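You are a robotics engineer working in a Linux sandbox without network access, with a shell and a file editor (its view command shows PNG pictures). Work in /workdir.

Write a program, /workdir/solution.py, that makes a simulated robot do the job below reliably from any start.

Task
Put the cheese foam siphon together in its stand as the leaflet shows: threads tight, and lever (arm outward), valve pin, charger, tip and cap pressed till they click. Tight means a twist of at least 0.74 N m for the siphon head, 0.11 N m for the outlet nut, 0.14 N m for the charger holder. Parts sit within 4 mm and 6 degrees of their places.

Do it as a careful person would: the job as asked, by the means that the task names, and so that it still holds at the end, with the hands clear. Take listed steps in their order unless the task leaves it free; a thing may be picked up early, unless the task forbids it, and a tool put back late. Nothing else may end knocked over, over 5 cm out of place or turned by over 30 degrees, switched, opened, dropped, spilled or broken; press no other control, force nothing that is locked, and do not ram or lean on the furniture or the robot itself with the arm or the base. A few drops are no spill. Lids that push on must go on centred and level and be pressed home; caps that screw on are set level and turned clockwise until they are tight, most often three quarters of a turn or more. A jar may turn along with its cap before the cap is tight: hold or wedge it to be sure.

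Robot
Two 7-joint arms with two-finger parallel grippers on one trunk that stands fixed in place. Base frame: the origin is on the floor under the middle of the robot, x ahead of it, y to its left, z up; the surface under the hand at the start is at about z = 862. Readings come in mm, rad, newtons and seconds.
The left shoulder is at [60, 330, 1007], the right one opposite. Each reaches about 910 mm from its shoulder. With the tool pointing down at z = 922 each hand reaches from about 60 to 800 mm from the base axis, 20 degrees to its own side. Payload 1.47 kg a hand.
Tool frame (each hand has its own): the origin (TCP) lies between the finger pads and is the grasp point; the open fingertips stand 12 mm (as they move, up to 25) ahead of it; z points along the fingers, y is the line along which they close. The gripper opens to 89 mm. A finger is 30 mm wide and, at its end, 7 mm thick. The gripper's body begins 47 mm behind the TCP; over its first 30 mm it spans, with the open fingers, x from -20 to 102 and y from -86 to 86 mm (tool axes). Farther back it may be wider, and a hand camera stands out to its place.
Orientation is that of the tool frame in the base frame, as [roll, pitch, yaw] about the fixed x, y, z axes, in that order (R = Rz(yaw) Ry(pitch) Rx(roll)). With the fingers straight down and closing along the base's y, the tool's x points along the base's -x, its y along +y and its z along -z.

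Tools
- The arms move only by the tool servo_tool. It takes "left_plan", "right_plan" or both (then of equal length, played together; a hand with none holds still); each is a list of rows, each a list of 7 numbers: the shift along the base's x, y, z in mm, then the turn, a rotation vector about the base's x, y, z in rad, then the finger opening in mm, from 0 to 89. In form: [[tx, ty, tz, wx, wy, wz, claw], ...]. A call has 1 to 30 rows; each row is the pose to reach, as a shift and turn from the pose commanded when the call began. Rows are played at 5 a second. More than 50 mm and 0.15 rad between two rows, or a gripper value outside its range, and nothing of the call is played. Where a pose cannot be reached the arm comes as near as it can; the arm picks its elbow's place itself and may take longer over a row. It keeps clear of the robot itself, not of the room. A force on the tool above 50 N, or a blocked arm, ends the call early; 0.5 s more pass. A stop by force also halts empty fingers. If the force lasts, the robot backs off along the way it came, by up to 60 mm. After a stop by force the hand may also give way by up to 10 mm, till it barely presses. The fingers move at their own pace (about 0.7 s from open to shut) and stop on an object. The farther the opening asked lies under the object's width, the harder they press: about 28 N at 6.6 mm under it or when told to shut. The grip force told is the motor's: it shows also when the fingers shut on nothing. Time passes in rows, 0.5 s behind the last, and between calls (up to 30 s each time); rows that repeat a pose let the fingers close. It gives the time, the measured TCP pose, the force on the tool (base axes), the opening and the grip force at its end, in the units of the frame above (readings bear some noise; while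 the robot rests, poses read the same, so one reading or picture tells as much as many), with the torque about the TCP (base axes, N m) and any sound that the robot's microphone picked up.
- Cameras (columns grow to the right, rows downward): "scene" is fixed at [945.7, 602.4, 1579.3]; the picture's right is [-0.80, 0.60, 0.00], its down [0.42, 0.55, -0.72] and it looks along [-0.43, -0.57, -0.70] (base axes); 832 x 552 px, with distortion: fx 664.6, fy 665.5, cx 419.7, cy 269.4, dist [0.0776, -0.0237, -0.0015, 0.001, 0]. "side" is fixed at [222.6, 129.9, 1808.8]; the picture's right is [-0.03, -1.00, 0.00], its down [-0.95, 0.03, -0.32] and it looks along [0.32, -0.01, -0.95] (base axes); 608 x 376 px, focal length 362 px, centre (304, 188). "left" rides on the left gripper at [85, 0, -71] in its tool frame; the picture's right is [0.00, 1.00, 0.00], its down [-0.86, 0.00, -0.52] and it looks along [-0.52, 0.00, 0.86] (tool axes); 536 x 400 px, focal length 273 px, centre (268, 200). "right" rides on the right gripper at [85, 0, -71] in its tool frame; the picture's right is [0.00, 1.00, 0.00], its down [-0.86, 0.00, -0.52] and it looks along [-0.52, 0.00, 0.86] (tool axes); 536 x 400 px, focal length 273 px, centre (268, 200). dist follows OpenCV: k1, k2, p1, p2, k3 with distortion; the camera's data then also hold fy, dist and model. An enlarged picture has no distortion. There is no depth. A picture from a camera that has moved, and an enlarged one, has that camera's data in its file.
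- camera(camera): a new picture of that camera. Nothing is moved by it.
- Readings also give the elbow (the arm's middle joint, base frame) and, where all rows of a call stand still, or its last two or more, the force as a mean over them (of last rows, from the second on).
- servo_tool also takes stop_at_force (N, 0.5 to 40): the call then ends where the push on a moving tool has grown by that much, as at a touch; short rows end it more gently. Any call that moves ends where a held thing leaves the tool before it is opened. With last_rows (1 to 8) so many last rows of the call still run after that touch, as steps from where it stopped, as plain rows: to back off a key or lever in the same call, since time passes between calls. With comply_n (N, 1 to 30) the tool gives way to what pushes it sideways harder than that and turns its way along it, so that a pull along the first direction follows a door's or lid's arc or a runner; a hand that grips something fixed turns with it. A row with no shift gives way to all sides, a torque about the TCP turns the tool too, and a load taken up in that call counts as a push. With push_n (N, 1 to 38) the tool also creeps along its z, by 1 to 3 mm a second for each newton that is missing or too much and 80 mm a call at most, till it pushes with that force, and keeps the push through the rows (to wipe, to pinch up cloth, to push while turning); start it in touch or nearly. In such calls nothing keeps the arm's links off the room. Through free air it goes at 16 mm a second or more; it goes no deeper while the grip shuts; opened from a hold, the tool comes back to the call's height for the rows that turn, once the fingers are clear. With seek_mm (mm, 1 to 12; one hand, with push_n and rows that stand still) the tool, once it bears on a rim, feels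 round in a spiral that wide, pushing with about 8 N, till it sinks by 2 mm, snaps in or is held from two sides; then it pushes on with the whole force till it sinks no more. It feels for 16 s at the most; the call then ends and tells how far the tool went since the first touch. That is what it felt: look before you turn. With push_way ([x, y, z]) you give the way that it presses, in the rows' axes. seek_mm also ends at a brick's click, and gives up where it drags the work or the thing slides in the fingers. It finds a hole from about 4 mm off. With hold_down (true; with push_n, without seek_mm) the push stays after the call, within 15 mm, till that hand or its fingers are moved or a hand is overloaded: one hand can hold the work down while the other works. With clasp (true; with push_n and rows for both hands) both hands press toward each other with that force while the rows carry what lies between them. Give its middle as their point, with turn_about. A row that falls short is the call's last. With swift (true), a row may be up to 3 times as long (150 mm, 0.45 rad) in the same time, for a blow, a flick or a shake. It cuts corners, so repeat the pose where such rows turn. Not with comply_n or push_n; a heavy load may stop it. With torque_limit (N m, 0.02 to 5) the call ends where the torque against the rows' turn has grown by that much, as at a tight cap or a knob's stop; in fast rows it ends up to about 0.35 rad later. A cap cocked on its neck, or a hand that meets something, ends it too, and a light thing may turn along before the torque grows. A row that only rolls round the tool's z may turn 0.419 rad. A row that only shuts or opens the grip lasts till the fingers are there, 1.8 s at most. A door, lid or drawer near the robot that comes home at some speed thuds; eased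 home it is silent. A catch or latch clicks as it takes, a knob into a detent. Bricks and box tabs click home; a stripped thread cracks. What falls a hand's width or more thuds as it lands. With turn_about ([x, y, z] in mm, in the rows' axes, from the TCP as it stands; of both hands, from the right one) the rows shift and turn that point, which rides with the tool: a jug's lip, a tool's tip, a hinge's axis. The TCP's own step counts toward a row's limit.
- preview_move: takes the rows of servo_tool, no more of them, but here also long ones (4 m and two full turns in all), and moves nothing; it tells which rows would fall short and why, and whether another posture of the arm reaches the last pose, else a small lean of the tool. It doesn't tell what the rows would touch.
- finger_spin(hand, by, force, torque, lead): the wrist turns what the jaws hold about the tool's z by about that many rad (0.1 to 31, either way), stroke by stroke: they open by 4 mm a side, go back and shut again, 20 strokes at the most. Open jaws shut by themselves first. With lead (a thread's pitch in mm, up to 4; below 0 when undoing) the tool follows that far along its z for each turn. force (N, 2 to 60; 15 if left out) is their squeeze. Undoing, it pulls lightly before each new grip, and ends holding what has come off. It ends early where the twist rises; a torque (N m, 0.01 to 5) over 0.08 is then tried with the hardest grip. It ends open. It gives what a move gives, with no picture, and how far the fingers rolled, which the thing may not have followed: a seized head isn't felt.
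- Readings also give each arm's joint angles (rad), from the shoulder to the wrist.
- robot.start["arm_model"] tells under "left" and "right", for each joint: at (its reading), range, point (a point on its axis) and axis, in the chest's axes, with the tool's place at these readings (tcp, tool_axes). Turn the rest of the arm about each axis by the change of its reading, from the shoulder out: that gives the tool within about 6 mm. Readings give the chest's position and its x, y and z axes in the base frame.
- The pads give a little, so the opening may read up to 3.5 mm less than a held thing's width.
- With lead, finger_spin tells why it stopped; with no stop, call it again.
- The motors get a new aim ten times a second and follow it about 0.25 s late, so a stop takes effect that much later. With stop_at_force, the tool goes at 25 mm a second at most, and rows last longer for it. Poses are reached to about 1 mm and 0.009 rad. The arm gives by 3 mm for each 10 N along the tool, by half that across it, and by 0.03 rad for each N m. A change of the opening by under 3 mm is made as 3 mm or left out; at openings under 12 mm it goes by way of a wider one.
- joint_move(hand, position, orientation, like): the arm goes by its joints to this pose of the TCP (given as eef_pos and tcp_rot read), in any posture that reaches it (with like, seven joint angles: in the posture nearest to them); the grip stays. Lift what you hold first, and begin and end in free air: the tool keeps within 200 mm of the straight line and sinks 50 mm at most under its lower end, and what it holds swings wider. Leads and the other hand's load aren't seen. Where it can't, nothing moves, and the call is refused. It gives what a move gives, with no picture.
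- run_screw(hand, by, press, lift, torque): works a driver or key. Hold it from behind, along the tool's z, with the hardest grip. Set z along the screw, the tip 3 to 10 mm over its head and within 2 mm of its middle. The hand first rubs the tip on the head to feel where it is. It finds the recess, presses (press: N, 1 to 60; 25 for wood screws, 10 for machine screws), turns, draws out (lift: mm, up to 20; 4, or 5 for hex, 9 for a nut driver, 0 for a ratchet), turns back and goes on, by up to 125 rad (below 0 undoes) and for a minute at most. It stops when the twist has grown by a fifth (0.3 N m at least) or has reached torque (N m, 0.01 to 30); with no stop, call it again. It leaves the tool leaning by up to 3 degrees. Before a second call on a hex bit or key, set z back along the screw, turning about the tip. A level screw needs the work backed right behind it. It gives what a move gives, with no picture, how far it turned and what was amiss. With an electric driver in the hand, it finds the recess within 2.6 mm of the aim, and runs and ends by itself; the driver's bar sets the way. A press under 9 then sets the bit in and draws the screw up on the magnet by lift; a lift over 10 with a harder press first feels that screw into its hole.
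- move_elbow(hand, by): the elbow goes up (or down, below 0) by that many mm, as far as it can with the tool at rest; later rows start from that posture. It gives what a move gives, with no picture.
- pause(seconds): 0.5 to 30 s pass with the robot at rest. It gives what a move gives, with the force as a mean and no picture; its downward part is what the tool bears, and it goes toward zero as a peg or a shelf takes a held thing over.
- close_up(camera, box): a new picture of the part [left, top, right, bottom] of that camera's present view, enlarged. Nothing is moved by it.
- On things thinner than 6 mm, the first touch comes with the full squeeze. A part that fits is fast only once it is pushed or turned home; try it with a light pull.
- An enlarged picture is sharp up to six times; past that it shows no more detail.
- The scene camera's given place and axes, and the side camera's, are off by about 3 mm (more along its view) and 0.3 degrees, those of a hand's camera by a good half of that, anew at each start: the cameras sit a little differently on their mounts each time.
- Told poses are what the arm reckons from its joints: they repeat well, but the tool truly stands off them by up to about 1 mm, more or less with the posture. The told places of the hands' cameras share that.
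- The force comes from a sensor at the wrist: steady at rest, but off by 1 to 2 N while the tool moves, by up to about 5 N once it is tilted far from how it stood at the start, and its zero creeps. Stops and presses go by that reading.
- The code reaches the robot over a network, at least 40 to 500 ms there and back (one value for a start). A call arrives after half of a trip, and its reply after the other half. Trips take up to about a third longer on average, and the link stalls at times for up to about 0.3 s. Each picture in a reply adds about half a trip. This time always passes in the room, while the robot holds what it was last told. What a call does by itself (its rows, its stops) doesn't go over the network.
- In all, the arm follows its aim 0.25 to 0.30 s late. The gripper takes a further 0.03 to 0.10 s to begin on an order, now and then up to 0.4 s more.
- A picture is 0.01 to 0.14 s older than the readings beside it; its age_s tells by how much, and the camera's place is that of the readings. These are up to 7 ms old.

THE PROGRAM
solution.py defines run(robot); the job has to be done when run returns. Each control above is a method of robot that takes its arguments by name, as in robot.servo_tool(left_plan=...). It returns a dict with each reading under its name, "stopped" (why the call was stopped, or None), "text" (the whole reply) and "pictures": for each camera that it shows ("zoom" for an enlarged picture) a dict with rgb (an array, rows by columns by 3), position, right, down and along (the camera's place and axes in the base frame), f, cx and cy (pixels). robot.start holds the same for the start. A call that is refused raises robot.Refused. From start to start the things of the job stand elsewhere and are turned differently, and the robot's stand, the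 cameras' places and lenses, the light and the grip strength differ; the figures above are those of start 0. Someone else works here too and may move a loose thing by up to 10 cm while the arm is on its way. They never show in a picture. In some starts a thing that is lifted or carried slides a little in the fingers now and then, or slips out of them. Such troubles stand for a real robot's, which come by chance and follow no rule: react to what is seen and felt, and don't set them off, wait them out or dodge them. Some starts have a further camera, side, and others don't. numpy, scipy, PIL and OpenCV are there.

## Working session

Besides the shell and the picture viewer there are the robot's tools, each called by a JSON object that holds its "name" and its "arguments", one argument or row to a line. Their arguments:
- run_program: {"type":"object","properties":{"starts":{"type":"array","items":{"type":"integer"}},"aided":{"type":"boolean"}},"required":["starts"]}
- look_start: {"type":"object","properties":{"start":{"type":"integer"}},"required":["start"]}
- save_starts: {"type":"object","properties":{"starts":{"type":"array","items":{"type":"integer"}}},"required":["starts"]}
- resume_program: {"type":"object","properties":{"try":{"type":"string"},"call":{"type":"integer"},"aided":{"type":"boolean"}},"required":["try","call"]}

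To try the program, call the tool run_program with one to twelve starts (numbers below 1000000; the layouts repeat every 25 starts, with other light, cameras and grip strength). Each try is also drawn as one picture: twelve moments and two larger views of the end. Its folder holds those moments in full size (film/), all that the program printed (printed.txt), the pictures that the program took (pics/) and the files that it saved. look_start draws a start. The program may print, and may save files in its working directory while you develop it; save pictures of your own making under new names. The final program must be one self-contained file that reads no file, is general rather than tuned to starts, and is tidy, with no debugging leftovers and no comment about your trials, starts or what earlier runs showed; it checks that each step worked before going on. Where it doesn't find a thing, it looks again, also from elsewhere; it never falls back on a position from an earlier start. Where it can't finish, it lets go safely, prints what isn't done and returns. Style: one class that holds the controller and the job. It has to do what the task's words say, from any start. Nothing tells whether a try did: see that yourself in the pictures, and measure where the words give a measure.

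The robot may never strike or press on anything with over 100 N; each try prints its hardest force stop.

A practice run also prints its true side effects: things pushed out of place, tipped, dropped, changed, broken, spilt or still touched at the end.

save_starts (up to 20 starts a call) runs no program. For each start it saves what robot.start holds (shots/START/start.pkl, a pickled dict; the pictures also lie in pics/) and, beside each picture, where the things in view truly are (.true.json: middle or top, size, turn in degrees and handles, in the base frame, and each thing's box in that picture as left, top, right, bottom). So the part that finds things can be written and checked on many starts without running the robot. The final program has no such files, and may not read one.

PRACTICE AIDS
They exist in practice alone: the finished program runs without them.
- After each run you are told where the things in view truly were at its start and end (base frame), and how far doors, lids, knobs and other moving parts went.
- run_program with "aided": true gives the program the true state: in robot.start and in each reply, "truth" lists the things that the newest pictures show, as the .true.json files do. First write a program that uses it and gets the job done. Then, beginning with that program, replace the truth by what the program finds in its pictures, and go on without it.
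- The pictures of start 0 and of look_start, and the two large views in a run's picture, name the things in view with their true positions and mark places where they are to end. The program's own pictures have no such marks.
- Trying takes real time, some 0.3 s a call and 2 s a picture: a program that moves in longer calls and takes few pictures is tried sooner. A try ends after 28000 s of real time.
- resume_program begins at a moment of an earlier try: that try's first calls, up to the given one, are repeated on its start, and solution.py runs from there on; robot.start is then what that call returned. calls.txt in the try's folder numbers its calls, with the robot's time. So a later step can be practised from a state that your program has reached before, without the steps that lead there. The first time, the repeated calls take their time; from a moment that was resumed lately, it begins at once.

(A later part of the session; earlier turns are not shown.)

```bash
cd /workdir; cat src/0_head.py src/1_*.py
```

```text
"""Puts the cheese foam siphon together in its stand.

Units are mm, rad and newtons. A pose is a 4 x 4 matrix, in the base frame unless said otherwise.
A part's own frame has its origin in the middle of its foot, with z up as it sits in the siphon.
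"""
import heapq
import itertools
import operator
import re

import cv2
import numpy as np
from scipy.spatial.transform import Rotation

X, Y, Z = np.eye(3)
HANDS = ("left", "right")
OTHER = {"left": "right", "right": "left"}
WORTH = operator.itemgetter("worth")

# The arm's links with all joints at zero; the left arm counts every other joint the other way round.
UPPER_ARM = np.array([52.5, 0, 293.0])
FOREARM = np.array([-77.5, 0, 342.5])
WRIST = np.array([-76.0, 0, 246.8])
JOINT_SIGNS = {"left": np.array([-1, 1, -1, 1, -1, 1, -1]), "right": np.ones(7)}
JOINT_SPARE = np.array([(0.1, -0.1), (0.1, -0.1), (0.1, -0.1), (0.9, -0.3), (0.1, -0.1), (0.6, -0.4), (0.1, -0.1)])

MAT_Z = 862.0
TABLE_Z = 850.0
MAT_HALF = np.array([187.5, 330.0])
LEAFLET_LEAN = 0.52

# Turned shapes: (radius, height, colour of the face that begins there), from the foot's middle outward.
PROFILES = {
    "stand": [(0, 0, "steel"), (59.7, 0, "steel"), (59.7, 7.1, "steel"), (58.6, 8.9, "steel"), (36.6, 8.9, "steel"),
              (36.6, 38, "steel"), (33.6, 38, "steel"), (32.2, 36.4, "steel"), (32.2, 9.5, "steel"), (0, 9.5, None)],
    "bottle": [(0, 0, None), (25, 0, None), (30.85, 4.8, None), (30.85, 112.4, None), (21.85, 128.3, None),
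               (21.85, 145.2, "steel"), (18.75, 145.2, "steel"), (18.75, 20, "steel"), (0, 20, None)],
    "sieve": [(0, 0, None), (15, 0, "white"), (17.6, 3, "white"), (17.6, 14, "white"), (21.5, 14, "white"),
              (21.5, 18, "white"), (15, 18, "steel"), (15, 3.1, "steel"), (0, 3.1, None)],
    "gasket": [(10.4, 0, "red"), (13, 0, "red"), (14.5, 1.5, "red"), (14.5, 6, "red"), (21.4, 6, "red"),
               (21.4, 10, "red"), (10.4, 10, "red"), (10.4, 0, None)],
    "head": [(0, 15, "steel"), (22.5, 15, "steel"), (22.5, 0, "steel"), (28.8, 0, "steel"), (29.05, 4.2, "black"),
             (29.05, 23.9, "steel"), (28.95, 28.9, "steel"), (26.93, 32, "steel"), (0, 32, None)],
    "outlet": [(0, 0, None), (7.95, 0, "steel"), (7.95, 11.4, "steel"), (7.45, 11.9, "steel"), (5.3, 11.9, "steel"),
               (4.5, 11.2, "steel"), (4.5, 0, "steel"), (0, 0, None)],
    "inlet": [(0, 0, None), (9.85, 0, "steel"), (9.85, 11.4, "steel"), (9.27, 11.9, "steel"), (5.6, 11.9, "steel"),
              (4.8, 11.2, "steel"), (4.8, 0, "steel"), (0, 0, None)],
    "peg": [(0, 0, None), (3, 0, "steel"), (3, 6, "steel"), (2, 7, "steel"), (0, 7, None)],
    "lever": [(0, 8, "black"), (3.9, 8, "black"), (3.9, 0, "black"), (7, 0, "black"), (7, 9.1, "black"),
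              (6, 10.1, "black"), (0, 10.1, None)],
    "stub": [(0, 0, "black"), (4, 0, "black"), (4, 6.5, None)],
    "bend": [(4, 0, "black"), (4, 3, None)],
    "arm": [(0, 0, "black"), (4, 0, "black"), (4, 19, None)],
    "pin": [(0, 0, "brass"), (2.8, 0, "brass"), (3.85, 1, "brass"), (3.85, 4, None), (3.85, 5.9, "brass"),
            (3.85, 24.1, None), (3.85, 26, "brass"), (3.85, 29, "brass"), (2.8, 30, "brass"), (0, 30, None)],
    "nut": [(0, 33, "black"), (8.9, 33, "black"), (8.9, 0, "black"), (11.6, 0, "black"), (11.6, 34.1, "black"),
            (10.6, 36, "black"), (4.8, 36, "black"), (4.8, 43, "black"), (3.8, 44, "black"), (0, 44, None)],
    "charger": [(0, 0, "blue"), (3.1, 0, "blue"), (4.1, 0.9, "blue"), (4.1, 12.7, "blue"), (7.8, 20, "blue"),
                (8.9, 25, "blue"), (8.9, 56.8, "blue"), (6.8, 62.9, "blue"), (0, 65.2, None)],
    "holder": [(0, 70, "black"), (11.5, 70, "black"), (11.5, 0, "steel"), (13.5, 0, "steel"),
               (13.5, 44.1, "black"), (13.8, 72, "steel"), (13.3, 74.3, "steel"), (11, 77, "steel"), (0, 77, None)],
    "tip": [(0, 8, None), (5.3, 8, None), (5.3, 0.8, None), (6.1, 0, "white"), (9.5, 0, "white"), (9.5, 16, "white"),
            (6, 22, "white"), (5, 31, "white"), (4, 33, "white"), (0, 33, None)],
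    "cap": [(0, 10, None), (5.8, 10, None), (5.8, 0, "yellow"), (9, 0, "yellow"), (9, 15, "yellow"),
            (7, 18, "yellow"), (0, 18, None)],
    "siphon": [(0, 0, None), (60, 0, None), (60, 9, None), (31, 9, None), (31, 250, None), (0, 250, None)],
    "post": [(0, 0, None), (7.5, 0, "blue"), (7.5, 19, "blue"), (3, 19, "blue"), (3, 27, "blue"), (0, 27, None)],
}
OUTLET = np.array([-17.0, 0, 32])
INLET = np.array([15.0, 0, 32])
PEG = np.array([-3.0, -21, 32])
ARM_END = np.array([28.1, 0, -18.1])
ARM_SLANT = -0.335

# Things that are more than one turned shape: (profile, where its foot is, its turn about y).
COMPOUNDS = {
    "head": [("head", (0, 0, 0), 0), ("outlet", OUTLET, 0), ("inlet", INLET, 0), ("peg", PEG, 0)],
    "bosses": [("outlet", OUTLET, 0), ("inlet", INLET, 0), ("peg", PEG, 0)],
    "lever": [("lever", (0, 0, 0), 0), ("stub", (8.5, 0, 6), 1.66), ("bend", (20.2, 0, 3.2), -0.96),
              ("arm", ARM_END, ARM_SLANT)],
    "tower": [("stand", (0, 0, 0), 0), ("bottle", (0, 0, 8), 0)],
    "block": [("post", (60, 6, 4), 0)],
    "leaflet": [],
}
# Square shapes: (lowest corner, highest corner, colour).
BOXES = {
    "block": [((-85, -29, 0), (85, 29, 4), "blue"), ((-85, -16, 4), (25, 28, 14), "blue")],
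    "leaflet": [((0, -210, 7), (3, 210, 305), "white")],
}
# Colours against the mat's, as logarithms of lightness, green and warmth: (usual value, usual spread).
SHADES = np.float32([(1 / 3, 1 / 3, 1 / 3), (-0.5, 1, -0.5), (1, 0, -1)])
COLOURS = {
    "steel": ((-0.5, -0.10, 0.0), (2.0, 0.06, 0.2)), "white": ((0.3, -0.09, 0.04), (1.0, 0.055, 0.15)),
    "black": ((-1.6, -0.07, -0.02), (1.0, 0.075, 0.25)), "red": ((-0.7, -0.56, 1.08), (1.5, 0.35, 0.7)),
    "brass": ((-0.8, 0.28, 1.05), (1.5, 0.35, 0.75)), "yellow": ((-0.4, 0.38, 1.4), (1.5, 0.45, 0.9)),
    "blue": ((-0.7, -0.08, -0.8), (1.5, 0.25, 0.5)),
}
# The edges of these things show less clearly than those of the others.
FAINT = ("stand", "tower", "bottle", "head", "pin", "nut", "holder", "block", "leaflet")
# Where a camera looks over the mat from: (along the mat's x, to the hand's own side, height).
OVERLOOKS = ((0, 165, 380), (110, 230, 320), (-100, 230, 320), (110, 0, 320), (-100, 0, 320))
SURE, LIKELY = 0.8, 0.64
FACETS = 48
STANDING = ("stand", "bottle", "sieve", "gasket", "head", "cap", "block", "tower")
PARTS = ("stand", "bottle", "sieve", "gasket", "head", "lever", "pin", "nut", "charger", "holder", "tip", "cap")
SEARCH_ORDER = ("stand", "block", "bottle", "head", "sieve", "gasket", "holder", "charger", "cap", "pin", "nut", "tip",
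                "lever")

# Where a part is taken: (height of the spot on its axis, width there, how far the fingertips reach past the spot,
# how far the spot may lie off the pads' middle, the height that has to stay bare to set the part in).
# With no bare height, the lying part is taken by its two ends, only to be laid elsewhere.
HANDLES = {
    "stand": [(26, 73.4, 11, 4, 10)], "bottle": [(85, 61.7, 12, 6, 45), (138, 43.7, 7, 7, 45)],
    "sieve": [(16, 43, 5, 9, 0)], "gasket": [(8, 43, 5, 9, -8)], "head": [(16, 58, 11, 4, -2)],
    "lever": [(5, 8, 4, 10, -99), (5, 10.1, 6, 7, None)], "pin": [(22, 7.7, 4, 8, 13.3), (15, 30, 4, 7, None)],
    "nut": [(26, 23.2, 8, 7, 13.5), (22, 44, 8, 7, None)],
    "charger": [(46, 17.8, 8, 7, 22), (28, 17.8, 8, 7, 22), (32.6, 65.2, 8, 7, None)],
    "holder": [(56, 27.4, 9, 7, 40), (28, 27.4, 9, 7, 40), (38.5, 77, 9, 7, None)],
    "tip": [(10.5, 19, 7, 7, 1.2), (16.5, 33, 7, 7, None)], "cap": [(10, 18, 6, 7, -4)],
}
WIDTHS = {name: handles[0][1] for name, handles in HANDLES.items()}
# Where a part goes: (the part that bears it, its place and turn on that, how deep the two engage).
SEATS = {
    "bottle": ("stand", 8 * Z, 0, 30), "sieve": ("bottle", 131 * Z, 0, 14), "gasket": ("sieve", 12 * Z, 0, 6),
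    "head": ("bottle", 133 * Z, 0, 19), "lever": ("head", PEG, -np.pi / 2, 7), "pin": ("head", OUTLET, 0, 12),
    "nut": ("head", OUTLET, 0, 30), "charger": ("head", INLET, 0, 12), "holder": ("head", INLET, 0, 65),
    "tip": ("nut", 36 * Z, 0, 8), "cap": ("tip", 23 * Z, 0, 10),
}
SQUASHED = {"gasket": 28}
CLICKING = ("lever", "pin", "charger", "tip", "cap")
EASY_REACH = 520
EASY_PICK = 6.0
STROKE = -3.6
CROWN = {"head": 14, "nut": 20, "holder": 54}
TIGHT = {"head": 0.74, "nut": 0.11, "holder": 0.14}


def unit(v):
    return v / (np.linalg.norm(v, axis=-1, keepdims=True) + 1e-12)


def dot(a, b):
    return np.sum(a * b, axis=-1)


def size(v):
    return np.linalg.norm(v, axis=-1)


def heading(azimuth, elevation=0.0):
    azimuth, elevation = np.broadcast_arrays(azimuth, elevation)
    return np.stack([np.cos(azimuth) * np.cos(elevation), np.sin(azimuth) * np.cos(elevation), np.sin(elevation)], -1)


def bearing(v):
    return np.arctan2(v[..., 1], v[..., 0])


def wrap(angle):
    return (angle + np.pi) % (2 * np.pi) - np.pi


def circle(count):
    return np.arange(count) * 2 * np.pi / count


def grid(*axes):
    return [a.ravel() for a in np.meshgrid(*axes, indexing="ij")]


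def evenly(weights, count):
    """Indices of so many samples, spread by their weights."""
    shares = np.sort(np.arange(count) * 0.618034 % 1)
    return np.searchsorted(np.cumsum(weights), shares * weights.sum())[:count * (len(weights) > 0)]


def shift(*v):
    """The pose(s) of a plain shift, given as one vector or as x, y and z."""
    v = np.asarray(v[0]) if len(v) == 1 else np.stack(np.broadcast_arrays(*v), -1)
    pose = np.tile(np.eye(4), v.shape[:-1] + (1, 1))
    pose[..., :3, 3] = v
    return pose


def turn(axis, angle=1.0):
    """The pose(s) of a plain turn by the rotation vector axis * angle."""
    vector = np.asarray(angle, float)[..., None] * axis
    pose = np.tile(np.eye(4), vector.shape[:-1] + (1, 1))
    pose[..., :3, :3] = Rotation.from_rotvec(vector.reshape(-1, 3)).as_matrix().reshape(vector.shape + (3,))
    return pose


def inverse(pose):
    return np.linalg.inv(pose)


def place(pose):
    return pose[..., :3, 3]


def axis(pose, i=2):
    return pose[..., :3, i]


def carry(pose, points):
    """Points given in the pose's frame, in the frame around it."""
    return points @ np.swapaxes(pose[..., :3, :3], -1, -2) + (place(pose)[..., None, :] if np.ndim(points) > 1
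                                                             else place(pose))


def twist(start, end):
    """The rotation vector that turns one pose's axes into another's."""
    return Rotation.from_matrix((end @ inverse(start))[:3, :3]).as_rotvec()


def angles(pose):
    """Roll, pitch and yaw of a pose."""
    yaw = bearing(axis(pose, 0))
    rest = turn(Z, -yaw) @ pose
    return [float(np.arctan2(-rest[1, 2], rest[1, 1])), float(np.arctan2(-rest[2, 0], rest[0, 0])), float(yaw)]


def tip_ahead(opening):
    """How far the fingertips stand ahead of the TCP at this opening."""
    return np.sqrt(55.0 ** 2 - (opening / 2 - 9) ** 2) - 30.0


def hand_boxes(opening):
    """Boxes round the half of the hand on the tool's +y side, as (lowest corner, highest corner)."""
    y, z = opening / 2, tip_ahead(opening)
    return np.array([
        [(-15.5, y, z - 38), (15.5, y + 6.5, z)], [(-8.5, y, z - 45), (8.5, y + 13, z - 11.5)],
        [(-14, y + 1, z - 52), (14, y + 22, z - 38)], [(-14, y + 2, z - 75), (14, y + 38, z - 52)],
        [(-12, 0, -98), (12, y + 46, -48)], [(-26, 0, -82), (26, 57, -44)], [(-42, 0, -165), (42, 62, -78)],
        [(-62, 0, -124), (-35, 22, -74)], [(67, 0, -106), (114, 17, -55)], [(38, 0, -135), (85, 10, -80)]])


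def box_distance(points, boxes):
    """Signed distance of each point (rows) to each box (columns)."""
    gap = np.maximum(boxes[:, 0] - points[:, None], points[:, None] - boxes[:, 1])
    return size(np.maximum(gap, 0)) + np.minimum(gap.max(-1), 0)


def box_corners(boxes):
    return np.array([corner for box in boxes for corner in itertools.product(*zip(box[0], box[1]))], float)


def boxes_cut(points, eye, boxes):
    """Whether the line from each point to the eye passes through one of the boxes."""
    way = (eye - points + 1e-9)[:, None, None]
    reach = (boxes - points[:, None, None]) / way
    enter, leave = reach.min(2).max(-1), reach.max(2).min(-1)
    return (np.maximum(enter, 0.002) < np.minimum(leave, 1)).any(1)


def profile_cut(points, eye, profile):
    """Whether the line from each point to the eye passes through a face of the turned shape."""
    corners = np.array([corner[:2] for corner in profile], float)
    sides = np.diff(corners, axis=0)
    outward, upward = (unit(sides)[:, ::-1] * (1, -1)).T
    start, way = points[:, None], unit(eye - points)[:, None]
    level = outward * corners[:-1, 0] + upward * (corners[:-1, 1] - start[..., 2])
    a = outward ** 2 * dot(way[..., :2], way[..., :2]) - (upward * way[..., 2]) ** 2 + 1e-12
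    b = outward ** 2 * dot(start[..., :2], way[..., :2]) + upward * way[..., 2] * level
    c = outward ** 2 * dot(start[..., :2], start[..., :2]) - level ** 2
    far = (np.multiply.outer((1, -1), np.sqrt(np.maximum(b ** 2 - a * c, 0))) - b) / a
    hits = start + far[..., None] * way
    off = np.stack([size(hits[..., :2]), hits[..., 2]], -1) - corners[:-1]
    on_face = size(off - np.clip(dot(off, sides) / dot(sides, sides), 0, 1)[..., None] * sides) < 0.01
    return (on_face & (far > 0)).any((0, 2))


def displaced(pose, middle, change):
    """The pose after a shift (first three numbers) and a turn (last three) about a point of its own."""
    pivot = carry(pose, middle)
    return shift(pivot + change[:3]) @ turn(change[3:]) @ shift(-pivot) @ pose


class SiphonAssembler:
    """The controller of both arms and their cameras, and the job itself."""

    def __init__(self, robot):
        self.robot = robot
        self.state = dict(robot.start)
        model = robot.start["arm_model"]
        self.shoulder = {h: np.add(robot.start["chest position"], model[h]["point"][0]) for h in HANDS}
        self.limits = {h: np.array(model[h]["range"]) for h in HANDS}
        self.claw = {h: 89.0 for h in HANDS}
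        self.held = {h: None for h in HANDS}      # (part, its pose in the tool frame)
        self.poses = {}                           # of the things that are not in a hand
        self.built = []                           # the parts that sit in the siphon
        self.done = []                            # those of them that are fast and checked
        self.clicks = 0
        self.mat = None
        self.site = None                          # where the stand is to be
        self.lenses = dict(robot.start["pictures"])
        self.mount = {h: inverse(self.tool(h)) @ self.camera_pose(self.lenses[h]) for h in HANDS}
        self.mount_error = {h: np.zeros(3) for h in HANDS}
        self.mat_colour = {}
        self.cache = {}

    # ------------------------------------------------------------------ readings and plain moves

    def command(self, control, **arguments):
        reply = getattr(self.robot, control)(**arguments)
        self.state.update(reply)
        self.clicks += bool(re.search("heard:.*(snap|click)", reply["text"]))
        return reply

    def tool(self, hand):
        pose = shift(self.state[hand + "_eef_pos"])
        pose[:3, :3] = Rotation.from_euler("xyz", self.state[hand + "_tcp_rot"]).as_matrix()
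        return pose

    def joints(self, hand):
        return np.array(self.state[hand + "_joint angles"])

    def opening(self, hand):
        return float(np.clip(self.state[hand + "_gripper_width"], 0, 89))

    def force(self, hand):
        return np.array(self.state[hand + "_contact_force"])

    def nudge(self, hand, by=(0, 0, 0), rotation=(0, 0, 0), claw=None, pace=30.0, swing=0.14, rest=0, **options):
        """Shift and turn the tool along a straight line, by pace mm and swing rad a row at most."""
        if claw is not None:
            self.claw[hand] = float(np.clip(claw, 0, 89))
        count = int(np.clip(np.ceil(max(size(by) / pace, size(rotation) / swing)), 1, 30 - rest))
        rows = [[float(v) for v in np.r_[by, rotation] * min(i + 1, count) / count] + [self.claw[hand]]
                for i in range(count + rest)]
        return self.command("servo_tool", **{hand + "_plan": rows}, **options)

    def slide(self, hand, goal, **options):
        now = self.tool(hand)
        return self.nudge(hand, place(goal) - place(now), twist(now, goal), **options)
```

```bash
cd /workdir; cat src/2_*.py
```

```text
    # ------------------------------------------------------------------ postures, clearance and paths

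    def links(self, hand, joints):
        """The tool's pose and the places of elbow and wrist at these joint angles."""
        q = np.moveaxis(joints * JOINT_SIGNS[hand], -1, 0)
        elbow = shift(self.shoulder[hand]) @ turn(Z, q[0]) @ turn(Y, q[1]) @ turn(Z, q[2]) @ shift(UPPER_ARM)
        wrist = elbow @ turn(Y, q[3]) @ shift(FOREARM)
        return wrist @ turn(Z, q[4]) @ turn(Y, q[5]) @ shift(WRIST) @ turn(Z, q[6] + np.pi), place(elbow), place(wrist)

    def posture(self, hand, tools, swing, flip):
        """Joint angles for the tool poses with the elbow swung so far, and their strain (inf: out of reach)."""
        upper, fore = size(UPPER_ARM), size(FOREARM)
        kinks = np.arctan2(UPPER_ARM[0], UPPER_ARM[2]), np.arctan2(-FOREARM[0], FOREARM[2])
        z = axis(tools)
        back = place(tools) - WRIST[2] * z - self.shoulder[hand]
        x6 = flip * unit(np.cross(np.cross(back - upper * Z, z), z))
        for _ in range(9):
            wrist = back - WRIST[0] * x6
            span, out = size(wrist)[..., None], unit(wrist)
            along = np.clip((upper ** 2 - fore ** 2 + span ** 2) / (2 * span), -upper, upper)
            up = unit(Z - out * out[..., 2:])
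            bend = np.cos(swing) * up + np.sin(swing) * np.cross(out, up)
            elbow = along * out + np.sqrt(upper ** 2 - along ** 2) * bend
            y4, lower = np.cross(bend, out), unit(wrist - elbow)
            z4 = np.cos(kinks[1]) * lower + np.sin(kinks[1]) * np.cross(y4, lower)
            y6 = flip * unit(np.cross(z4, z))
            unsettled = size(np.cross(y6, z) - x6)
            x6 = unit(0.3 * x6 + np.cross(y6, z))
        x4 = np.cross(y4, z4)
        q4 = sum(kinks) + np.arccos(np.clip(dot(unit(elbow), lower), -1, 1))
        x3 = np.cos(q4)[..., None] * x4 + np.sin(q4)[..., None] * z4
        z3 = np.cross(x3, y4)
        side = np.where(x3[..., 2] > 0, -1, 1)
        q = np.stack([bearing(side[..., None] * z3), side * np.arccos(np.clip(z3[..., 2], -1, 1)),
                      np.arctan2(side * y4[..., 2], -side * x3[..., 2]), q4,
                      np.arctan2(-dot(y6, x4), dot(y6, y4)), np.arctan2(dot(np.cross(z4, z), y6), dot(z4, z)),
                      np.arctan2(-dot(axis(tools, 0), y6), -dot(axis(tools, 0), x6))], -1) * JOINT_SIGNS[hand]
        spare = np.minimum(q - self.limits[hand][:, 0], self.limits[hand][:, 1] - q).min(-1)
        span = span[..., 0]
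        strain = (0.5 * swing ** 2 + 4 * np.maximum(0.5 - spare, 0) + 4 * np.maximum(0.6 - abs(q[..., 5]), 0)
                  + np.maximum(span - 600, 0) / 25 + np.maximum(280 - span, 0) / 50
                  + 2 * np.maximum(q[..., 5] - 2.3, 0) + (q[..., 5] < 0) + 5 * np.maximum(-q[..., 5] - 0.7, 0)
                  + np.maximum(160 - size(wrist[..., :2]), 0) / 50
                  + np.maximum(-np.sign(self.shoulder[hand][1]) * wrist[..., 1] - wrist[..., 0] - 30, 0) / 80)
        good = (unsettled < 0.02) & (spare > 0.12) & (span < 638) & (span > 210) & (abs(q[..., 5]) > 0.25)
        return q, np.where(good & (q[..., 5] < 2.7) & (elbow[..., 2] > 40), strain, np.inf)

    def balls(self, name):
        """Balls (x, y, z, radius) that fill a thing out, in its own frame."""
        if ("balls", name) not in self.cache:
            found = []
            for profile, local in self.pieces(name):
                for (r0, z0, _), (r1, z1, _) in zip(PROFILES[profile], PROFILES[profile][1:]):
                    if z1 <= z0:
                        continue
                    ball = min(r0, r1, (z1 - z0) / 2 + 0.5, 14)
                    for share in np.linspace(0, 1, 1 + int((z1 - z0) / max(ball, 3))):
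                        height = z0 + ball - 0.5 + share * (z1 - z0 - 2 * ball + 1)
                        ring = np.interp(height, (z0, z1), (r0, r1)) - ball
                        points = ring * heading(circle(1 + int(2 * np.pi * ring / max(ball, 8)))) + height * Z
                        found += [(*p, ball) for p in carry(local, points)]
            for low, high, _ in BOXES.get(name, []):
                step, ball = (22, 10) if name == "leaflet" else (7, 2)
                spans = [np.linspace(a + 2, b - 2, 1 + int((b - a) / step)) for a, b in zip(low, high)]
                found += [(*p, ball) for p in itertools.product(*spans)]
            self.cache["balls", name] = np.array(found)
        return self.cache["balls", name]

    def balls_at(self, name, pose):
        balls = self.balls(name)
        return np.c_[carry(pose, balls[:, :3]), balls[:, 3]]

    def arm_balls(self, hand, joints):
        """The tool's pose, and the middles and radii of balls round wrist, forearm and upper arm."""
        tool, elbow, wrist = self.links(hand, joints)
        middles = [place(tool) - 190 * axis(tool), place(tool) - 245 * axis(tool)]
        middles += [wrist + share * (elbow - wrist) for share in (0, 0.2, 0.4, 0.6, 0.8, 1)]
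        middles += [(elbow + self.shoulder[hand]) / 2]
        return tool, np.stack(middles, -2), np.array([50, 60, 80, 75, 75, 80, 85, 85, 80])

    def obstacles(self, hand, ignore=()):
        """Balls round all that this hand has to keep clear of."""
        found = [self.balls_at(name, pose) for name, pose in self.poses.items() if name not in ignore]
        found.append([(*(self.shoulder[h] - drop * Z), 75) for h in HANDS for drop in (0, 70, 140)])
        other = OTHER[hand]
        if other not in ignore:
            tool, middles, radii = self.arm_balls(other, self.joints(other))
            points = np.concatenate([np.column_stack(grid(*np.linspace(*box, 3).T))
                                     for box in hand_boxes(self.opening(other))])
            points = carry(tool, np.r_[points, points * (1, -1, 1)])
            found += [np.c_[middles, radii], np.c_[points, np.full(len(points), 4)],
                      [(*carry(tool, -115 * Z), 55)]]
            if self.held[other]:
                found.append(self.balls_at(self.held[other][0], tool @ self.held[other][1]))
        return np.concatenate(found)

    def floor(self, points):
        """The height of mat or table under the points."""
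        return np.where(self.mat_margin(points) > -2, MAT_Z, TABLE_Z)

    def mat_margin(self, points):
        """How far inside the mat's edge the points lie."""
        return (MAT_HALF - abs((points - place(self.mat)) @ self.mat[:3, :2])).min(-1)

    def hand_clearance(self, tools, opening, obstacles, load=None):
        """The room between the hand, with its load, and the obstacles or the table, up to 40 mm."""
        boxes = hand_boxes(opening)
        if load:
            balls = self.balls_at(*load)
            balls[:, 1] = abs(balls[:, 1])
            low, high = (balls[:, :3] - balls[:, 3:]).min(0), (balls[:, :3] + balls[:, 3:]).max(0)
            boxes = np.r_[boxes, [[low, high]]]
        corners = carry(tools, np.r_[box_corners(boxes), box_corners(boxes) * (1, -1, 1)])
        fingertips = np.arange(corners.shape[1]) % (8 * len(boxes)) < 16
        room = np.minimum((corners[..., 2] - self.floor(corners) + 9 * fingertips).min(-1) - 1, 40)
        low, high = corners.min((0, 1)), corners.max((0, 1))
        obstacles = obstacles[box_distance(obstacles[:, :3], np.array([[low, high]]))[:, 0] < obstacles[:, 3] + 40]
        local = carry(inverse(tools), obstacles[:, :3])
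        local[..., 1] = abs(local[..., 1])
        outside = np.maximum(boxes[:, 0].min(0) - local, local - boxes[:, 1].max(0)).max(-1)
        which, ball = np.nonzero(outside < obstacles[:, 3] + 40)
        np.minimum.at(room, which, box_distance(local[which, ball], boxes).min(1) - obstacles[ball, 3])
        return room

    def arm_clearance(self, hand, joints, obstacles):
        """The room between the arm's links and the obstacles or the table."""
        _, middles, radii = self.arm_balls(hand, joints)
        middles, radii = middles[:, :-1], radii[:-1]
        coarse = obstacles[(obstacles[:, 3] > 20) | (np.arange(len(obstacles)) % 5 == 0)]
        squares = dot(middles, middles)[..., None] - 2 * middles @ coarse[:, :3].T + dot(coarse[:, :3], coarse[:, :3])
        gaps = np.minimum((np.sqrt(abs(squares)) - coarse[:, 3]).min(-1), middles[..., 2] - MAT_Z)
        return (gaps - radii).min(-1)

    def rank(self, hand, routes, costs=0.0, opening=None, ignore=(), room=8.0, load=None, keep=250):
        """Rate routes (short runs of tool poses); returns (cost, index, first joint angles), best first."""
        routes = routes[:, None] if routes.ndim == 3 else routes
        opening = self.opening(hand) if opening is None else opening
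        solved = [self.posture(hand, routes, swing, flip) for swing in (0, -0.35, 0.35, -0.7, 0.7) for flip in (1, -1)]
        joints, strain = (np.stack(column, 1) for column in zip(*solved))
        cost = strain.max(-1) + np.reshape(costs, (-1, 1)) + 0.12 * size(joints[:, :, 0] - self.joints(hand))
        cost[abs(np.diff(joints[..., 3:], axis=2)).max((2, 3), initial=0) > 1.3] = np.inf
        order = np.argsort(cost.min(1))[:np.isfinite(cost.min(1)).sum()]
        obstacles = self.obstacles(hand, ignore)
        ranked = []
        for first in range(0, len(order), keep):
            batch = order[first:first + keep]
            if ranked and cost[batch[0]].min() > min(ranked)[0]:
                break
            gaps = np.min([self.hand_clearance(tools, opening, obstacles, load)
                           for tools in routes[batch].swapaxes(0, 1)], 0)
            route, style = np.nonzero(np.isfinite(cost[batch]) & (gaps > room)[:, None])
            if len(route):
                chosen = joints[batch[route], style]
                arm = self.arm_clearance(hand, chosen.reshape(-1, 7), obstacles).reshape(len(route), -1).min(1)
                total = (cost[batch[route], style] + 1.5 * np.exp((room - gaps[route]) / (3 + abs(room)))
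                         + np.exp(-np.maximum(arm, 0) / 15))
                ranked += [(c, i, tuple(q)) for c, i, q, gap in zip(total, batch[route], chosen[:, 0], arm) if gap > 3]
        return sorted(ranked)

    def foresee(self, hand, routes, ignore=(), **options):
        """Rate routes as they will be once the other hand is out of the way."""
        return self.rank(hand, routes, ignore=(*ignore, OTHER[hand]), **options)

    def effort(self, hand, routes, **options):
        return min(self.foresee(hand, routes, **options), default=[np.inf])[0]

    def clearance(self, hand, joints, obstacles):
        """The room round hand, load and arm at each set of joint angles."""
        return np.minimum(self.hand_clearance(self.links(hand, joints)[0], self.opening(hand), obstacles, self.held[hand]),
                          self.arm_clearance(hand, joints, obstacles) + 12)

    def leg_cost(self, hand, start, end, obstacles):
        """The cost of a straight move of the joints; inf where it comes too near to something."""
        path = np.linspace(start, end, 4 + int(abs(end - start).sum() / 0.09))
        points = place(self.links(hand, path)[0])
        gaps = self.clearance(hand, path, obstacles)
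        needed = np.minimum(np.minimum(gaps[0] - 2 + 0.15 * size(points - points[0]),
                                       gaps[-1] - 2 + 0.15 * size(points - points[-1])), 22)
        if (gaps < needed).any() or points[:, 0].min() < min(150, *points[[0, -1], 0]) - 1:
            return np.inf
        astray = max(-self.mat_margin(points).min(), 0) / (30 if self.held[hand] else 1000)
        return 0.6 + abs(end - start).max() + astray

    def detours(self, hand, start, goal, extra):
        """Joint angles that a way from start to goal may pass through: the obvious ones and so many random ones."""
        nodes, random = [], np.random.default_rng(extra)
        for joints in (start, goal, (start + goal) / 2):
            tool = self.links(hand, joints)[0]
            inward = unit((self.shoulder[hand] - place(tool)) * (1, 1, 0))
            high = max(MAT_Z + 320 - tool[2, 3], 110) * Z
            steps = [70 * Z, -80 * axis(tool), high / 2 + 40 * Z, high, high + 120 * inward, 50 * Z + 130 * inward]
            steps += list(random.normal(40 * Z, 80, (extra // 4, 3)))
            nodes += [self.follow(hand, joints, step) for step in steps]
        for one, two in random.choice(nodes, (extra, 2)):
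            mixed = one + random.random(7) * (two - one) + random.normal(0, 0.3, 7)
            nodes.append(np.clip(mixed, *(self.limits[hand] + JOINT_SPARE).T))
        return nodes

    def find_path(self, hand, goal, extra):
        """Joint angles to pass through on a clear way to the goal's, or None."""
        nodes = [self.joints(hand), goal] + self.detours(hand, self.joints(hand), goal, extra)
        obstacles = self.obstacles(hand)
        gaps = self.clearance(hand, np.array(nodes), obstacles)
        nodes = [node for i, node in enumerate(nodes) if i < 2 or gaps[i] > 18 and abs(node[5]) > 0.25]
        queue, settled = [(0.0, 0.0, True, [0])], set()
        while queue:
            _, cost, checked, path = heapq.heappop(queue)
            if path[-1] in settled:
                continue
            here = nodes[path[-1]]
            if not checked:
                cost += self.leg_cost(hand, nodes[path[-2]], here, obstacles)
                if np.isfinite(cost):
                    heapq.heappush(queue, (cost + abs(nodes[1] - here).max(), cost, True, path))
                continue
            if path[-1] == 1:
                return [nodes[i] for i in path[1:]]
            settled.add(path[-1])
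            for i, node in enumerate(nodes):
                guess = cost + 0.6 + abs(node - here).max() + abs(nodes[1] - node).max()
                heapq.heappush(queue, (guess, cost, False, path + [i]))
        return None

    def follow(self, hand, joints, step):
        """Joint angles near to the given ones that shift the tool by about this step."""
        goal = shift(step) @ self.links(hand, joints)[0]
        low, high = (self.limits[hand] + JOINT_SPARE).T
        for _ in range(8):
            tools = self.links(hand, joints + np.r_[np.zeros((1, 7)), 1e-4 * np.eye(7)])[0]
            misses = np.c_[(place(goal) - place(tools)) / 150,
                           Rotation.from_matrix(goal[:3, :3] @ tools[:, :3, :3].swapaxes(1, 2)).as_rotvec()]
            slopes = (misses[0] - misses[1:]) / 1e-4
            change = slopes @ np.linalg.solve(slopes.T @ slopes + 0.03 * np.eye(6), misses[0])
            joints = np.clip(joints + change / max(1, abs(change).max() / 0.3), low, high)
        return joints

    def swing(self, hand, joints):
        """Move the joints straight to these angles, in parts where the tool's way bends much; tells if they got there."""
        path = np.linspace(self.joints(hand), joints, 13)
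        tools = self.links(hand, path)[0]
        points = place(tools)
        if (size(points - np.linspace(points[0], points[-1], len(path))).max() > 150
                or points[:, 2].min() < points[[0, -1], 2].min() - 35):
            between = max(path[[6, 5, 7, 4, 8]], key=lambda angles: min(abs(angles[5]), 0.3))
            return self.swing(hand, between) and self.swing(hand, joints)
        try:
            reply = self.command("joint_move", hand=hand, position=points[-1].tolist(), like=joints.tolist(),
                                 orientation=angles(tools[-1]))
        except self.robot.Refused:
            if abs(joints - path[0]).max() > 0.8:
                return False
            reply = self.slide(hand, tools[-1], pace=10, stop_at_force=8)
        return (not reply["stopped"] and size(place(self.tool(hand)) - points[-1]) < 10
                and abs(self.joints(hand) - joints)[3:].max() < 0.6)

    def reach(self, hand, routes, costs=0.0, **options):
        """Go on a clear way to the first pose of the best route that can be reached; returns its index, or None."""
        ranked = self.rank(hand, routes, costs, **options)
        for choice, extra in ((0, 0), (2, 0), (0, 40), (6, 0), (1, 44), (15, 48), (40, 52), (90, 56), (0, 100)):
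            if choice < len(ranked):
                path = self.find_path(hand, np.array(ranked[choice][2]), extra)
                if path and all(self.swing(hand, joints) for joints in path):
                    return ranked[choice][1]
        return None

    def park(self, hand, insist=True):
        """Take the hand out to its own side, clear of the work; if need be, the other hand makes way for it."""
        side = np.sign(self.shoulder[hand][1])
        angle, radius, lean = grid(side * np.array([0.2, 0.5, 0.8]), (300, 350), (0, 0.5))
        spots = self.shoulder[hand] + radius[:, None] * heading(angle) + 150 * Z
        if size(spots - place(self.tool(hand))).min() < 20:
            return
        tools = shift(spots) @ turn(Z, angle) @ turn(Y, -lean) @ turn(X, np.pi)
        if self.reach(hand, tools, abs(angle - 0.5 * side), load=self.held[hand]) is None and insist:
            self.park(OTHER[hand], False)
            self.park(hand, False)
```

```bash
cd /workdir; cat src/3_*.py src/4_*.py
```

```text
    # ------------------------------------------------------------------ pictures

    @staticmethod
    def camera_pose(picture):
        pose = shift(picture["position"])
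        pose[:3, :3] = np.c_[picture["right"], picture["down"], picture["along"]]
        return pose

    def develop(self, camera, picture):
        """Make a view of a picture: its logarithmic colours, its true pose and where the hands stood."""
        rgb, pose = picture["rgb"], self.camera_pose(picture)
        focal, centre = picture["f"], np.array([picture["cx"], picture["cy"]]) - 0.5
        if "dist" in picture:
            ideal = np.array([[focal, 0, centre[0]], [0, focal, centre[1]], [0, 0, 1]])
            real = ideal.copy()
            real[1, 1] = picture.get("fy", focal)
            rgb = cv2.undistort(rgb, real, np.array(picture["dist"], float), None, ideal)
        if camera in HANDS:
            pose = shift(self.tool(camera)[:3, :3] @ self.mount_error[camera]) @ pose
        return {"camera": camera, "rgb": rgb, "pose": pose, "focal": focal, "centre": centre,
                "hands": {hand: self.stance(hand) for hand in HANDS}}

    def shoot(self, camera, point=None, radius=None):
        """A new view from the camera: its whole picture, or enlarged round a point."""
        if point is None:
            return self.develop(camera, self.command("camera", camera=camera)["pictures"][camera])
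        lens = self.lenses[camera]
        pose = self.tool(camera) @ self.mount[camera] if camera in HANDS else self.camera_pose(lens)
        local = carry(inverse(pose), point)
        whole = np.array(lens["rgb"].shape[1::-1])
        half = whole * np.clip(lens["f"] * radius * size(local) / local[2] ** 2 / whole[1], 1 / 12, 0.49)
        middle = np.clip(lens["f"] * local[:2] / local[2] + (lens["cx"], lens["cy"]), half, whole - half)
        box = [int(round(v)) for v in np.r_[middle - half, middle + half]]
        return self.develop(camera, self.command("close_up", camera=camera, box=box)["pictures"]["zoom"])

    def scan(self, camera):
        """A new view of the camera's whole picture, twice as fine."""
        height, width = (count // 2 for count in self.lenses[camera]["rgb"].shape[:2])
        tiles = [[self.command("close_up", camera=camera, box=[x, y, x + width, y + height])["pictures"]["zoom"]
                  for x in (0, width)] for y in (0, height)]
        rgb = np.vstack([np.hstack([tile["rgb"] for tile in row]) for row in tiles])
        view = self.develop(camera, dict(tiles[0][0], rgb=rgb))
        if camera not in self.mat_colour:
            spots = self.mat_spots(6, -15)
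            colours = self.sample(rgb, self.project(view, spots[self.in_sight(view, spots)])[None])
            self.mat_colour[camera] = np.median(colours[0], 0).astype(np.float32)
        return view

    def mat_spots(self, step, beyond):
        """Points all over the mat, and so far beyond its edge."""
        x, y = grid(*(np.arange(-half, half, step) for half in MAT_HALF + beyond))
        spots = carry(self.mat, np.c_[x, y, 0 * x])
        return np.c_[spots[:, :2], self.floor(spots)]

    @staticmethod
    def project(view, points):
        local = (points - place(view["pose"])) @ view["pose"][:3, :3]
        return view["focal"] * local[..., :2] / np.maximum(local[..., 2:], 1) + view["centre"]

    @staticmethod
    def sample(image, pixels):
        return cv2.remap(image, pixels.astype(np.float32), None, cv2.INTER_LINEAR)

    def in_sight(self, view, points):
        """Whether the points lie inside the picture and are not hidden by a hand or an arm."""
        pixels = self.project(view, points)
        seen = ((pixels > 2) & (pixels < np.array(view["rgb"].shape[1::-1]) - 3)).all(-1)
        for hand, stance in view["hands"].items():
            seen &= ~self.hand_cut(points, place(view["pose"]), stance, hand == view["camera"])
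        return seen

    def stance(self, hand):
        return self.tool(hand), self.opening(hand), np.c_[self.arm_balls(hand, self.joints(hand))[1:]]

    def hand_cut(self, points, eye, stance, fingers_only=False):
        """Whether the line from each point to the eye passes through a hand or its arm."""
        tool, opening, arm = stance
        boxes = hand_boxes(opening)[:4 if fingers_only else None]
        cut = [boxes_cut(carry(inverse(tool), points) * mirror, carry(inverse(tool), eye) * mirror, boxes)
               for mirror in ((1, 1, 1), (1, -1, 1))]
        return np.any(cut if fingers_only else cut + [self.balls_cut(points, eye, arm)], 0)

    @staticmethod
    def balls_cut(points, eye, balls):
        """Whether the line from each point to the eye passes through one of the balls."""
        middles = balls[:, :3] - eye
        along = unit(points - eye) @ middles.T
        return ((dot(middles, middles) - along ** 2 < balls[:, 3] ** 2) & (along > 0)
                & (along < size(points - eye)[:, None])).any(1)

    def aim(self, hand, point, azimuth, elevation, distance, roll, rise):
        """Tool poses whose camera sees the point from that side, by rise above the picture's middle."""
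        eyes = point + np.asarray(distance)[..., None] * heading(azimuth, elevation)
        return (shift(eyes) @ turn(Z, azimuth + np.pi / 2) @ turn(X, -np.pi / 2 - elevation) @ turn(Z, roll)
                @ turn(X, -rise) @ inverse(self.mount[hand]))

    def find_mat(self, views):
        """Lay the mat's rectangle over what is green in the views; its x points away from the robot."""
        step, count = 4.0, 300
        x, y = np.meshgrid(np.arange(count) * step, (np.arange(count) - count / 2) * step)
        points = np.stack([x, y, np.full_like(x, MAT_Z)], -1)
        votes = np.zeros(x.shape, np.float32)
        for view in views:
            shade = np.log(cv2.GaussianBlur(view["rgb"], (0, 0), 1.5).astype(np.float32) + 12)
            green = shade @ np.float32([-0.5, 1, -0.5])
            green = self.sample(((green > 0.05) & (green < 0.3)).astype(np.float32), self.project(view, points))
            votes += (green - 0.35) * self.in_sight(view, points.reshape(-1, 3)).reshape(x.shape)
        best = []
        for degrees in range(-90, 90):
            spin = cv2.getRotationMatrix2D((count / 2, count / 2), degrees, 1)
            cover = cv2.blur(cv2.warpAffine(votes, spin, (count, count)), tuple(int(v) | 1 for v in 2 * MAT_HALF / step))
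            _, score, _, spot = cv2.minMaxLoc(cover)
            best.append((score, degrees, *(cv2.invertAffineTransform(spin) @ (*spot, 1))))
        score, degrees, column, row = max(best)
        self.mat = shift(column * step, (row - count / 2) * step, MAT_Z) @ turn(Z, np.radians(degrees))
        return score > 0.3

    def overlook(self, hand, point, height=380):
        """Hold the hand's camera high over the point; tells whether it got there."""
        azimuth, elevation, roll, rise = grid(circle(12), (1.55, 1.35, 1.15, 0.95), circle(12), (0.05, 0.2))
        if self.opening(hand) < 80:
            self.nudge(hand, claw=89)
        return self.reach(hand, self.aim(hand, point, azimuth, elevation, height, roll, rise),
                          5 * (1.55 - elevation) + 2 * rise, room=20) is not None

    # ------------------------------------------------------------------ fitting shapes to pictures

    @staticmethod
    def pieces(name):
        return [(profile, shift(foot) @ turn(Y, lean))
                for profile, foot, lean in COMPOUNDS.get(name, [(name, (0, 0, 0), 0)])]

    def skin(self, name):
        """Samples all over a thing: (place, tangent, both sides' normals), length, crease or not, and colour."""
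        if ("skin", name) in self.cache:
            return self.cache["skin", name]
        step = max(self.extent(name)[1] / 14, 1.0)
        facet = turn(Z, np.pi / FACETS)[:3, :3]
        samples = []
        for profile, local in self.pieces(name):
            corners = np.array([(r, 0, z) for r, z, _ in PROFILES[profile]], float)
            colours = [colour for _, _, colour in PROFILES[profile][:-1]]
            sides = np.diff(corners, axis=0)
            normals = unit(np.cross(Y, sides))
            section = []
            for i, (corner, side, normal) in enumerate(zip(corners, sides, normals)):
                count = int(np.ceil(size(side) / step))
                section += [((corner + side * (k + 0.5) / count, unit(side), facet @ normal, normal @ facet),
                             size(side) / count, False, colours[i] or "") for k in range(count)]
                crease = dot(normals[i - 1], normal) < 0.85 or colours[i - 1] != colours[i]
                section.append(((corner, Y, normals[i - 1], normal), 2 * np.pi * corner[0] / FACETS, crease, ""))
            for spin in local @ turn(Z, circle(FACETS)):
                samples += [(np.dot(frame, spin[:3, :3].T) + np.outer((1, 0, 0, 0), place(spin)), *rest)
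                            for frame, *rest in section if rest[0] > 0]
        for low, high, colour in BOXES.get(name, []):
            middle, half = np.add(high, low) / 2, np.subtract(high, low) / 2
            for (way, one, two), a, b in itertools.product(((X, Y, Z), (Y, Z, X), (Z, X, Y)), (1, -1), (1, -1)):
                for along in np.arange(step / 4 - half @ way, half @ way, step / 2):
                    spot = middle + along * way + half * a * one
                    samples += [((spot + half * b * two, way, a * one, b * two), step / 2, True, ""),
                                ((spot + half * b * two * 0.6, way, a * one, a * one), step / 2, False, colour)]
        self.cache["skin", name] = [np.array(column) for column in zip(*samples)]
        return self.cache["skin", name]

    def extent(self, name):
        """A thing's middle, in its own frame, and how far it reaches from there."""
        if ("extent", name) not in self.cache:
            balls = self.balls(name)
            middle = ((balls[:, :3] - balls[:, 3:]).min(0) + (balls[:, :3] + balls[:, 3:]).max(0)) / 2
            middle = np.where(abs(middle) < 2, 0, middle)
            self.cache["extent", name] = middle, (size(balls[:, :3] - middle) + balls[:, 3]).max()
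        return self.cache["extent", name]

    def hidden(self, points, eye, things):
        """Whether one of the things (name: pose) stands between each point and the eye."""
        covered = np.zeros(len(points), bool)
        for name, pose in things.items():
            middle, reach = self.extent(name)
            behind = points + unit(points - eye) * reach
            if not self.balls_cut(behind, eye, np.array([(*carry(pose, middle), reach + 4)])).any():
                continue
            for low, high, _ in BOXES.get(name, []):
                covered |= boxes_cut(carry(inverse(pose), points), carry(inverse(pose), eye), np.array([(low, high)]))
            for profile, local in self.pieces(name):
                into = inverse(pose @ local)
                covered |= profile_cut(carry(into, points), carry(into, eye), PROFILES[profile])
        return covered

    def outline(self, name, pose, eye):
        """The thing's edges as seen from the eye, in its own frame: places, tangents, normals and weights."""
        frames, lengths, creases, _ = self.skin(name)
        eye = carry(inverse(pose), eye)
        facing = dot(frames[:, 2:], eye - frames[:, :1]) > 0
        rim = facing[:, 0] != facing[:, 1]
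        chosen = np.flatnonzero(rim | (facing[:, 0] & creases))
        normals = unit(frames[:, 2] + frames[:, 3])
        chosen = chosen[~self.hidden(frames[chosen, 0] + 0.2 * normals[chosen], eye, {name: np.eye(4)})]
        return frames[chosen, 0], frames[chosen, 1], normals[chosen], (lengths * (0.4 + 0.6 * rim))[chosen]

    @staticmethod
    def slopes(view):
        """Per pixel: how steeply the colour changes (1 is a faint edge), and the doubled direction of that."""
        if "slopes" not in view:
            shade = np.log(view["rgb"].astype(np.float32) + 15)
            light = shade.mean(2, keepdims=True)
            layers = np.dstack([cv2.GaussianBlur(light, (0, 0), 0.9), 2 * cv2.GaussianBlur(shade - light, (0, 0), 1.5)])
            across, down = (cv2.Sobel(layers, -1, *order, scale=1 / 8) for order in ((1, 0), (0, 1)))
            xx, yy, xy = dot(across, across), dot(down, down), dot(across, down)
            steep = np.sqrt(xx + yy) + 1e-6
            view["slopes"] = np.dstack([steep / (0.008 + 2 * np.median(steep)), (xx - yy) / steep ** 2, 2 * xy / steep ** 2])
        return view["slopes"]

    def edges_near(self, view, pixels, normals, span):
        """The clearest edges along each normal: how many pixels off they lie, and how clear they are (0 to 1)."""
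        steps = np.arange(-span, span + 1)
        slopes = self.sample(self.slopes(view), pixels[:, None] + steps[:, None] * normals[:, None])
        steep = slopes[..., 0]
        before, here, after = steep[:, :-2], steep[:, 1:-1], steep[:, 2:]
        aligned = dot(slopes[:, 1:-1, 1:], heading(2 * bearing(normals))[:, None, :2])
        clarity = (here > before) * (here >= after) * here ** 2 / (here ** 2 + 1) * np.clip(2.5 * aligned - 1.3, 0, 1)
        offsets = steps[1:-1] + 0.5 * (before - after) / np.minimum(before + after - 2 * here, -1e-3)
        best = np.argsort(-clarity * (1 - 0.4 * abs(steps[1:-1]) / span), 1)[:, :6]
        return np.take_along_axis(offsets, best, 1), np.take_along_axis(clarity, best, 1)

    def levers(self, view, points, normals, pivot):
        """How many pixels the points go along their normals for a shift and for a turn about the pivot."""
        pull = np.stack([dot(self.project(view, points + 0.01 * way) - self.project(view, points), normals)
                         for way in (X, Y, Z)], -1) / 0.01
        return np.c_[pull, np.cross(points - pivot, pull)]

    def match(self, view, edges_at, pose, middle, spread):
        """Move a shape onto the view's edges, within the spread; returns a sighting or None."""
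        total, sighting, start = np.zeros(6), None, pose
        for share, tries in ((1.0, 40), (0.3, 16), (0.0, 1)):
            own, tangents, weights = edges_at(pose)
            if len(own) < 15:
                return None
            points, weights = carry(pose, own), weights / weights.sum()
            pixels = self.project(view, points)
            normals = unit(self.project(view, carry(pose, own + 0.01 * tangents)) - pixels)[:, ::-1] * (1, -1)
            levers = self.levers(view, points, normals, carry(pose, middle)) @ spread
            fine = max(0.2 * view["focal"] / size(points.mean(0) - place(view["pose"])), 1.0)
            play = share * np.sqrt(weights @ dot(levers, levers))
            offsets, clarity = self.edges_near(view, pixels, normals, int(min(2.5 * play + 4 * fine + 2, 110)))
            moves = share * np.random.default_rng(0).normal(size=(tries, 6)) * (np.arange(tries) > 0)[:, None]
            for width in np.geomspace(max(0.35 * play, 1.5 * fine), fine, 8):
                misses = offsets - (moves @ levers.T)[..., None]
                trust = clarity / (1 + (misses / width) ** 2) ** 2
                nearest = trust.argmax(-1)[..., None]
                trust, misses = (np.take_along_axis(a, nearest, -1)[..., 0] for a in (trust, misses))
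                targets = dot(pixels, normals) + moves @ levers.T + misses
                weighted = levers.T * (30 * weights * trust / width ** 2)[:, None]
                moves += np.linalg.solve(weighted @ levers + np.eye(6),
                                         weighted @ misses[..., None] - (total + moves)[..., None])[..., 0]
            best = np.argmax(trust @ weights - 0.004 * dot(total + moves, total + moves))
            total += moves[best]
            pose = displaced(start, middle, spread @ total)
            sighting = {"view": view, "pose": pose, "points": own, "normals": normals, "targets": targets[best],
                        "weights": 30 * weights * trust[best] / fine ** 2, "score": trust[best] @ weights}
        return sighting

    def sight(self, view, group, spread):
        """Find a rigid group of things (name: pose) in the view; the sighting tells the pose of the first."""
        first, pose = next(iter(group.items()))
        within = {name: inverse(pose) @ own for name, own in group.items()}
        others = {name: own for name, own in self.scene().items() if name not in group}
        eye = place(view["pose"])
        shown = []

        def edges_at(guess):
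            found, things = [], {name: guess @ local for name, local in within.items()}
            for name, local in within.items():
                points, tangents, normals, weights = self.outline(name, things[name], eye)
                outside = carry(things[name], points + 0.3 * normals)
                rest = {other: own for other, own in {**others, **things}.items() if other != name}
                seen = self.in_sight(view, outside) & ~self.hidden(outside, eye, rest)
                found.append((carry(local, points), tangents @ local[:3, :3].T, weights, seen))
            points, tangents, weights, seen = (np.concatenate(column) for column in zip(*found))
            shown.append(weights[seen].sum() / weights.sum())
            return points[seen], tangents[seen], weights[seen]

        sighting = self.match(view, edges_at, pose, self.extent(first)[0], spread)
        return dict(sighting or {"score": 0.0, "pose": pose}, name=first, shown=shown[-1])

    def scene(self):
        """The poses of all things, those in the hands included."""
        carried = {load[0]: self.tool(hand) @ load[1] for hand, load in self.held.items() if load}
        return {**self.poses, **carried}

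    def middle(self, name, pose=None):
        return carry(self.poses[name] if pose is None else pose, self.extent(name)[0])
```

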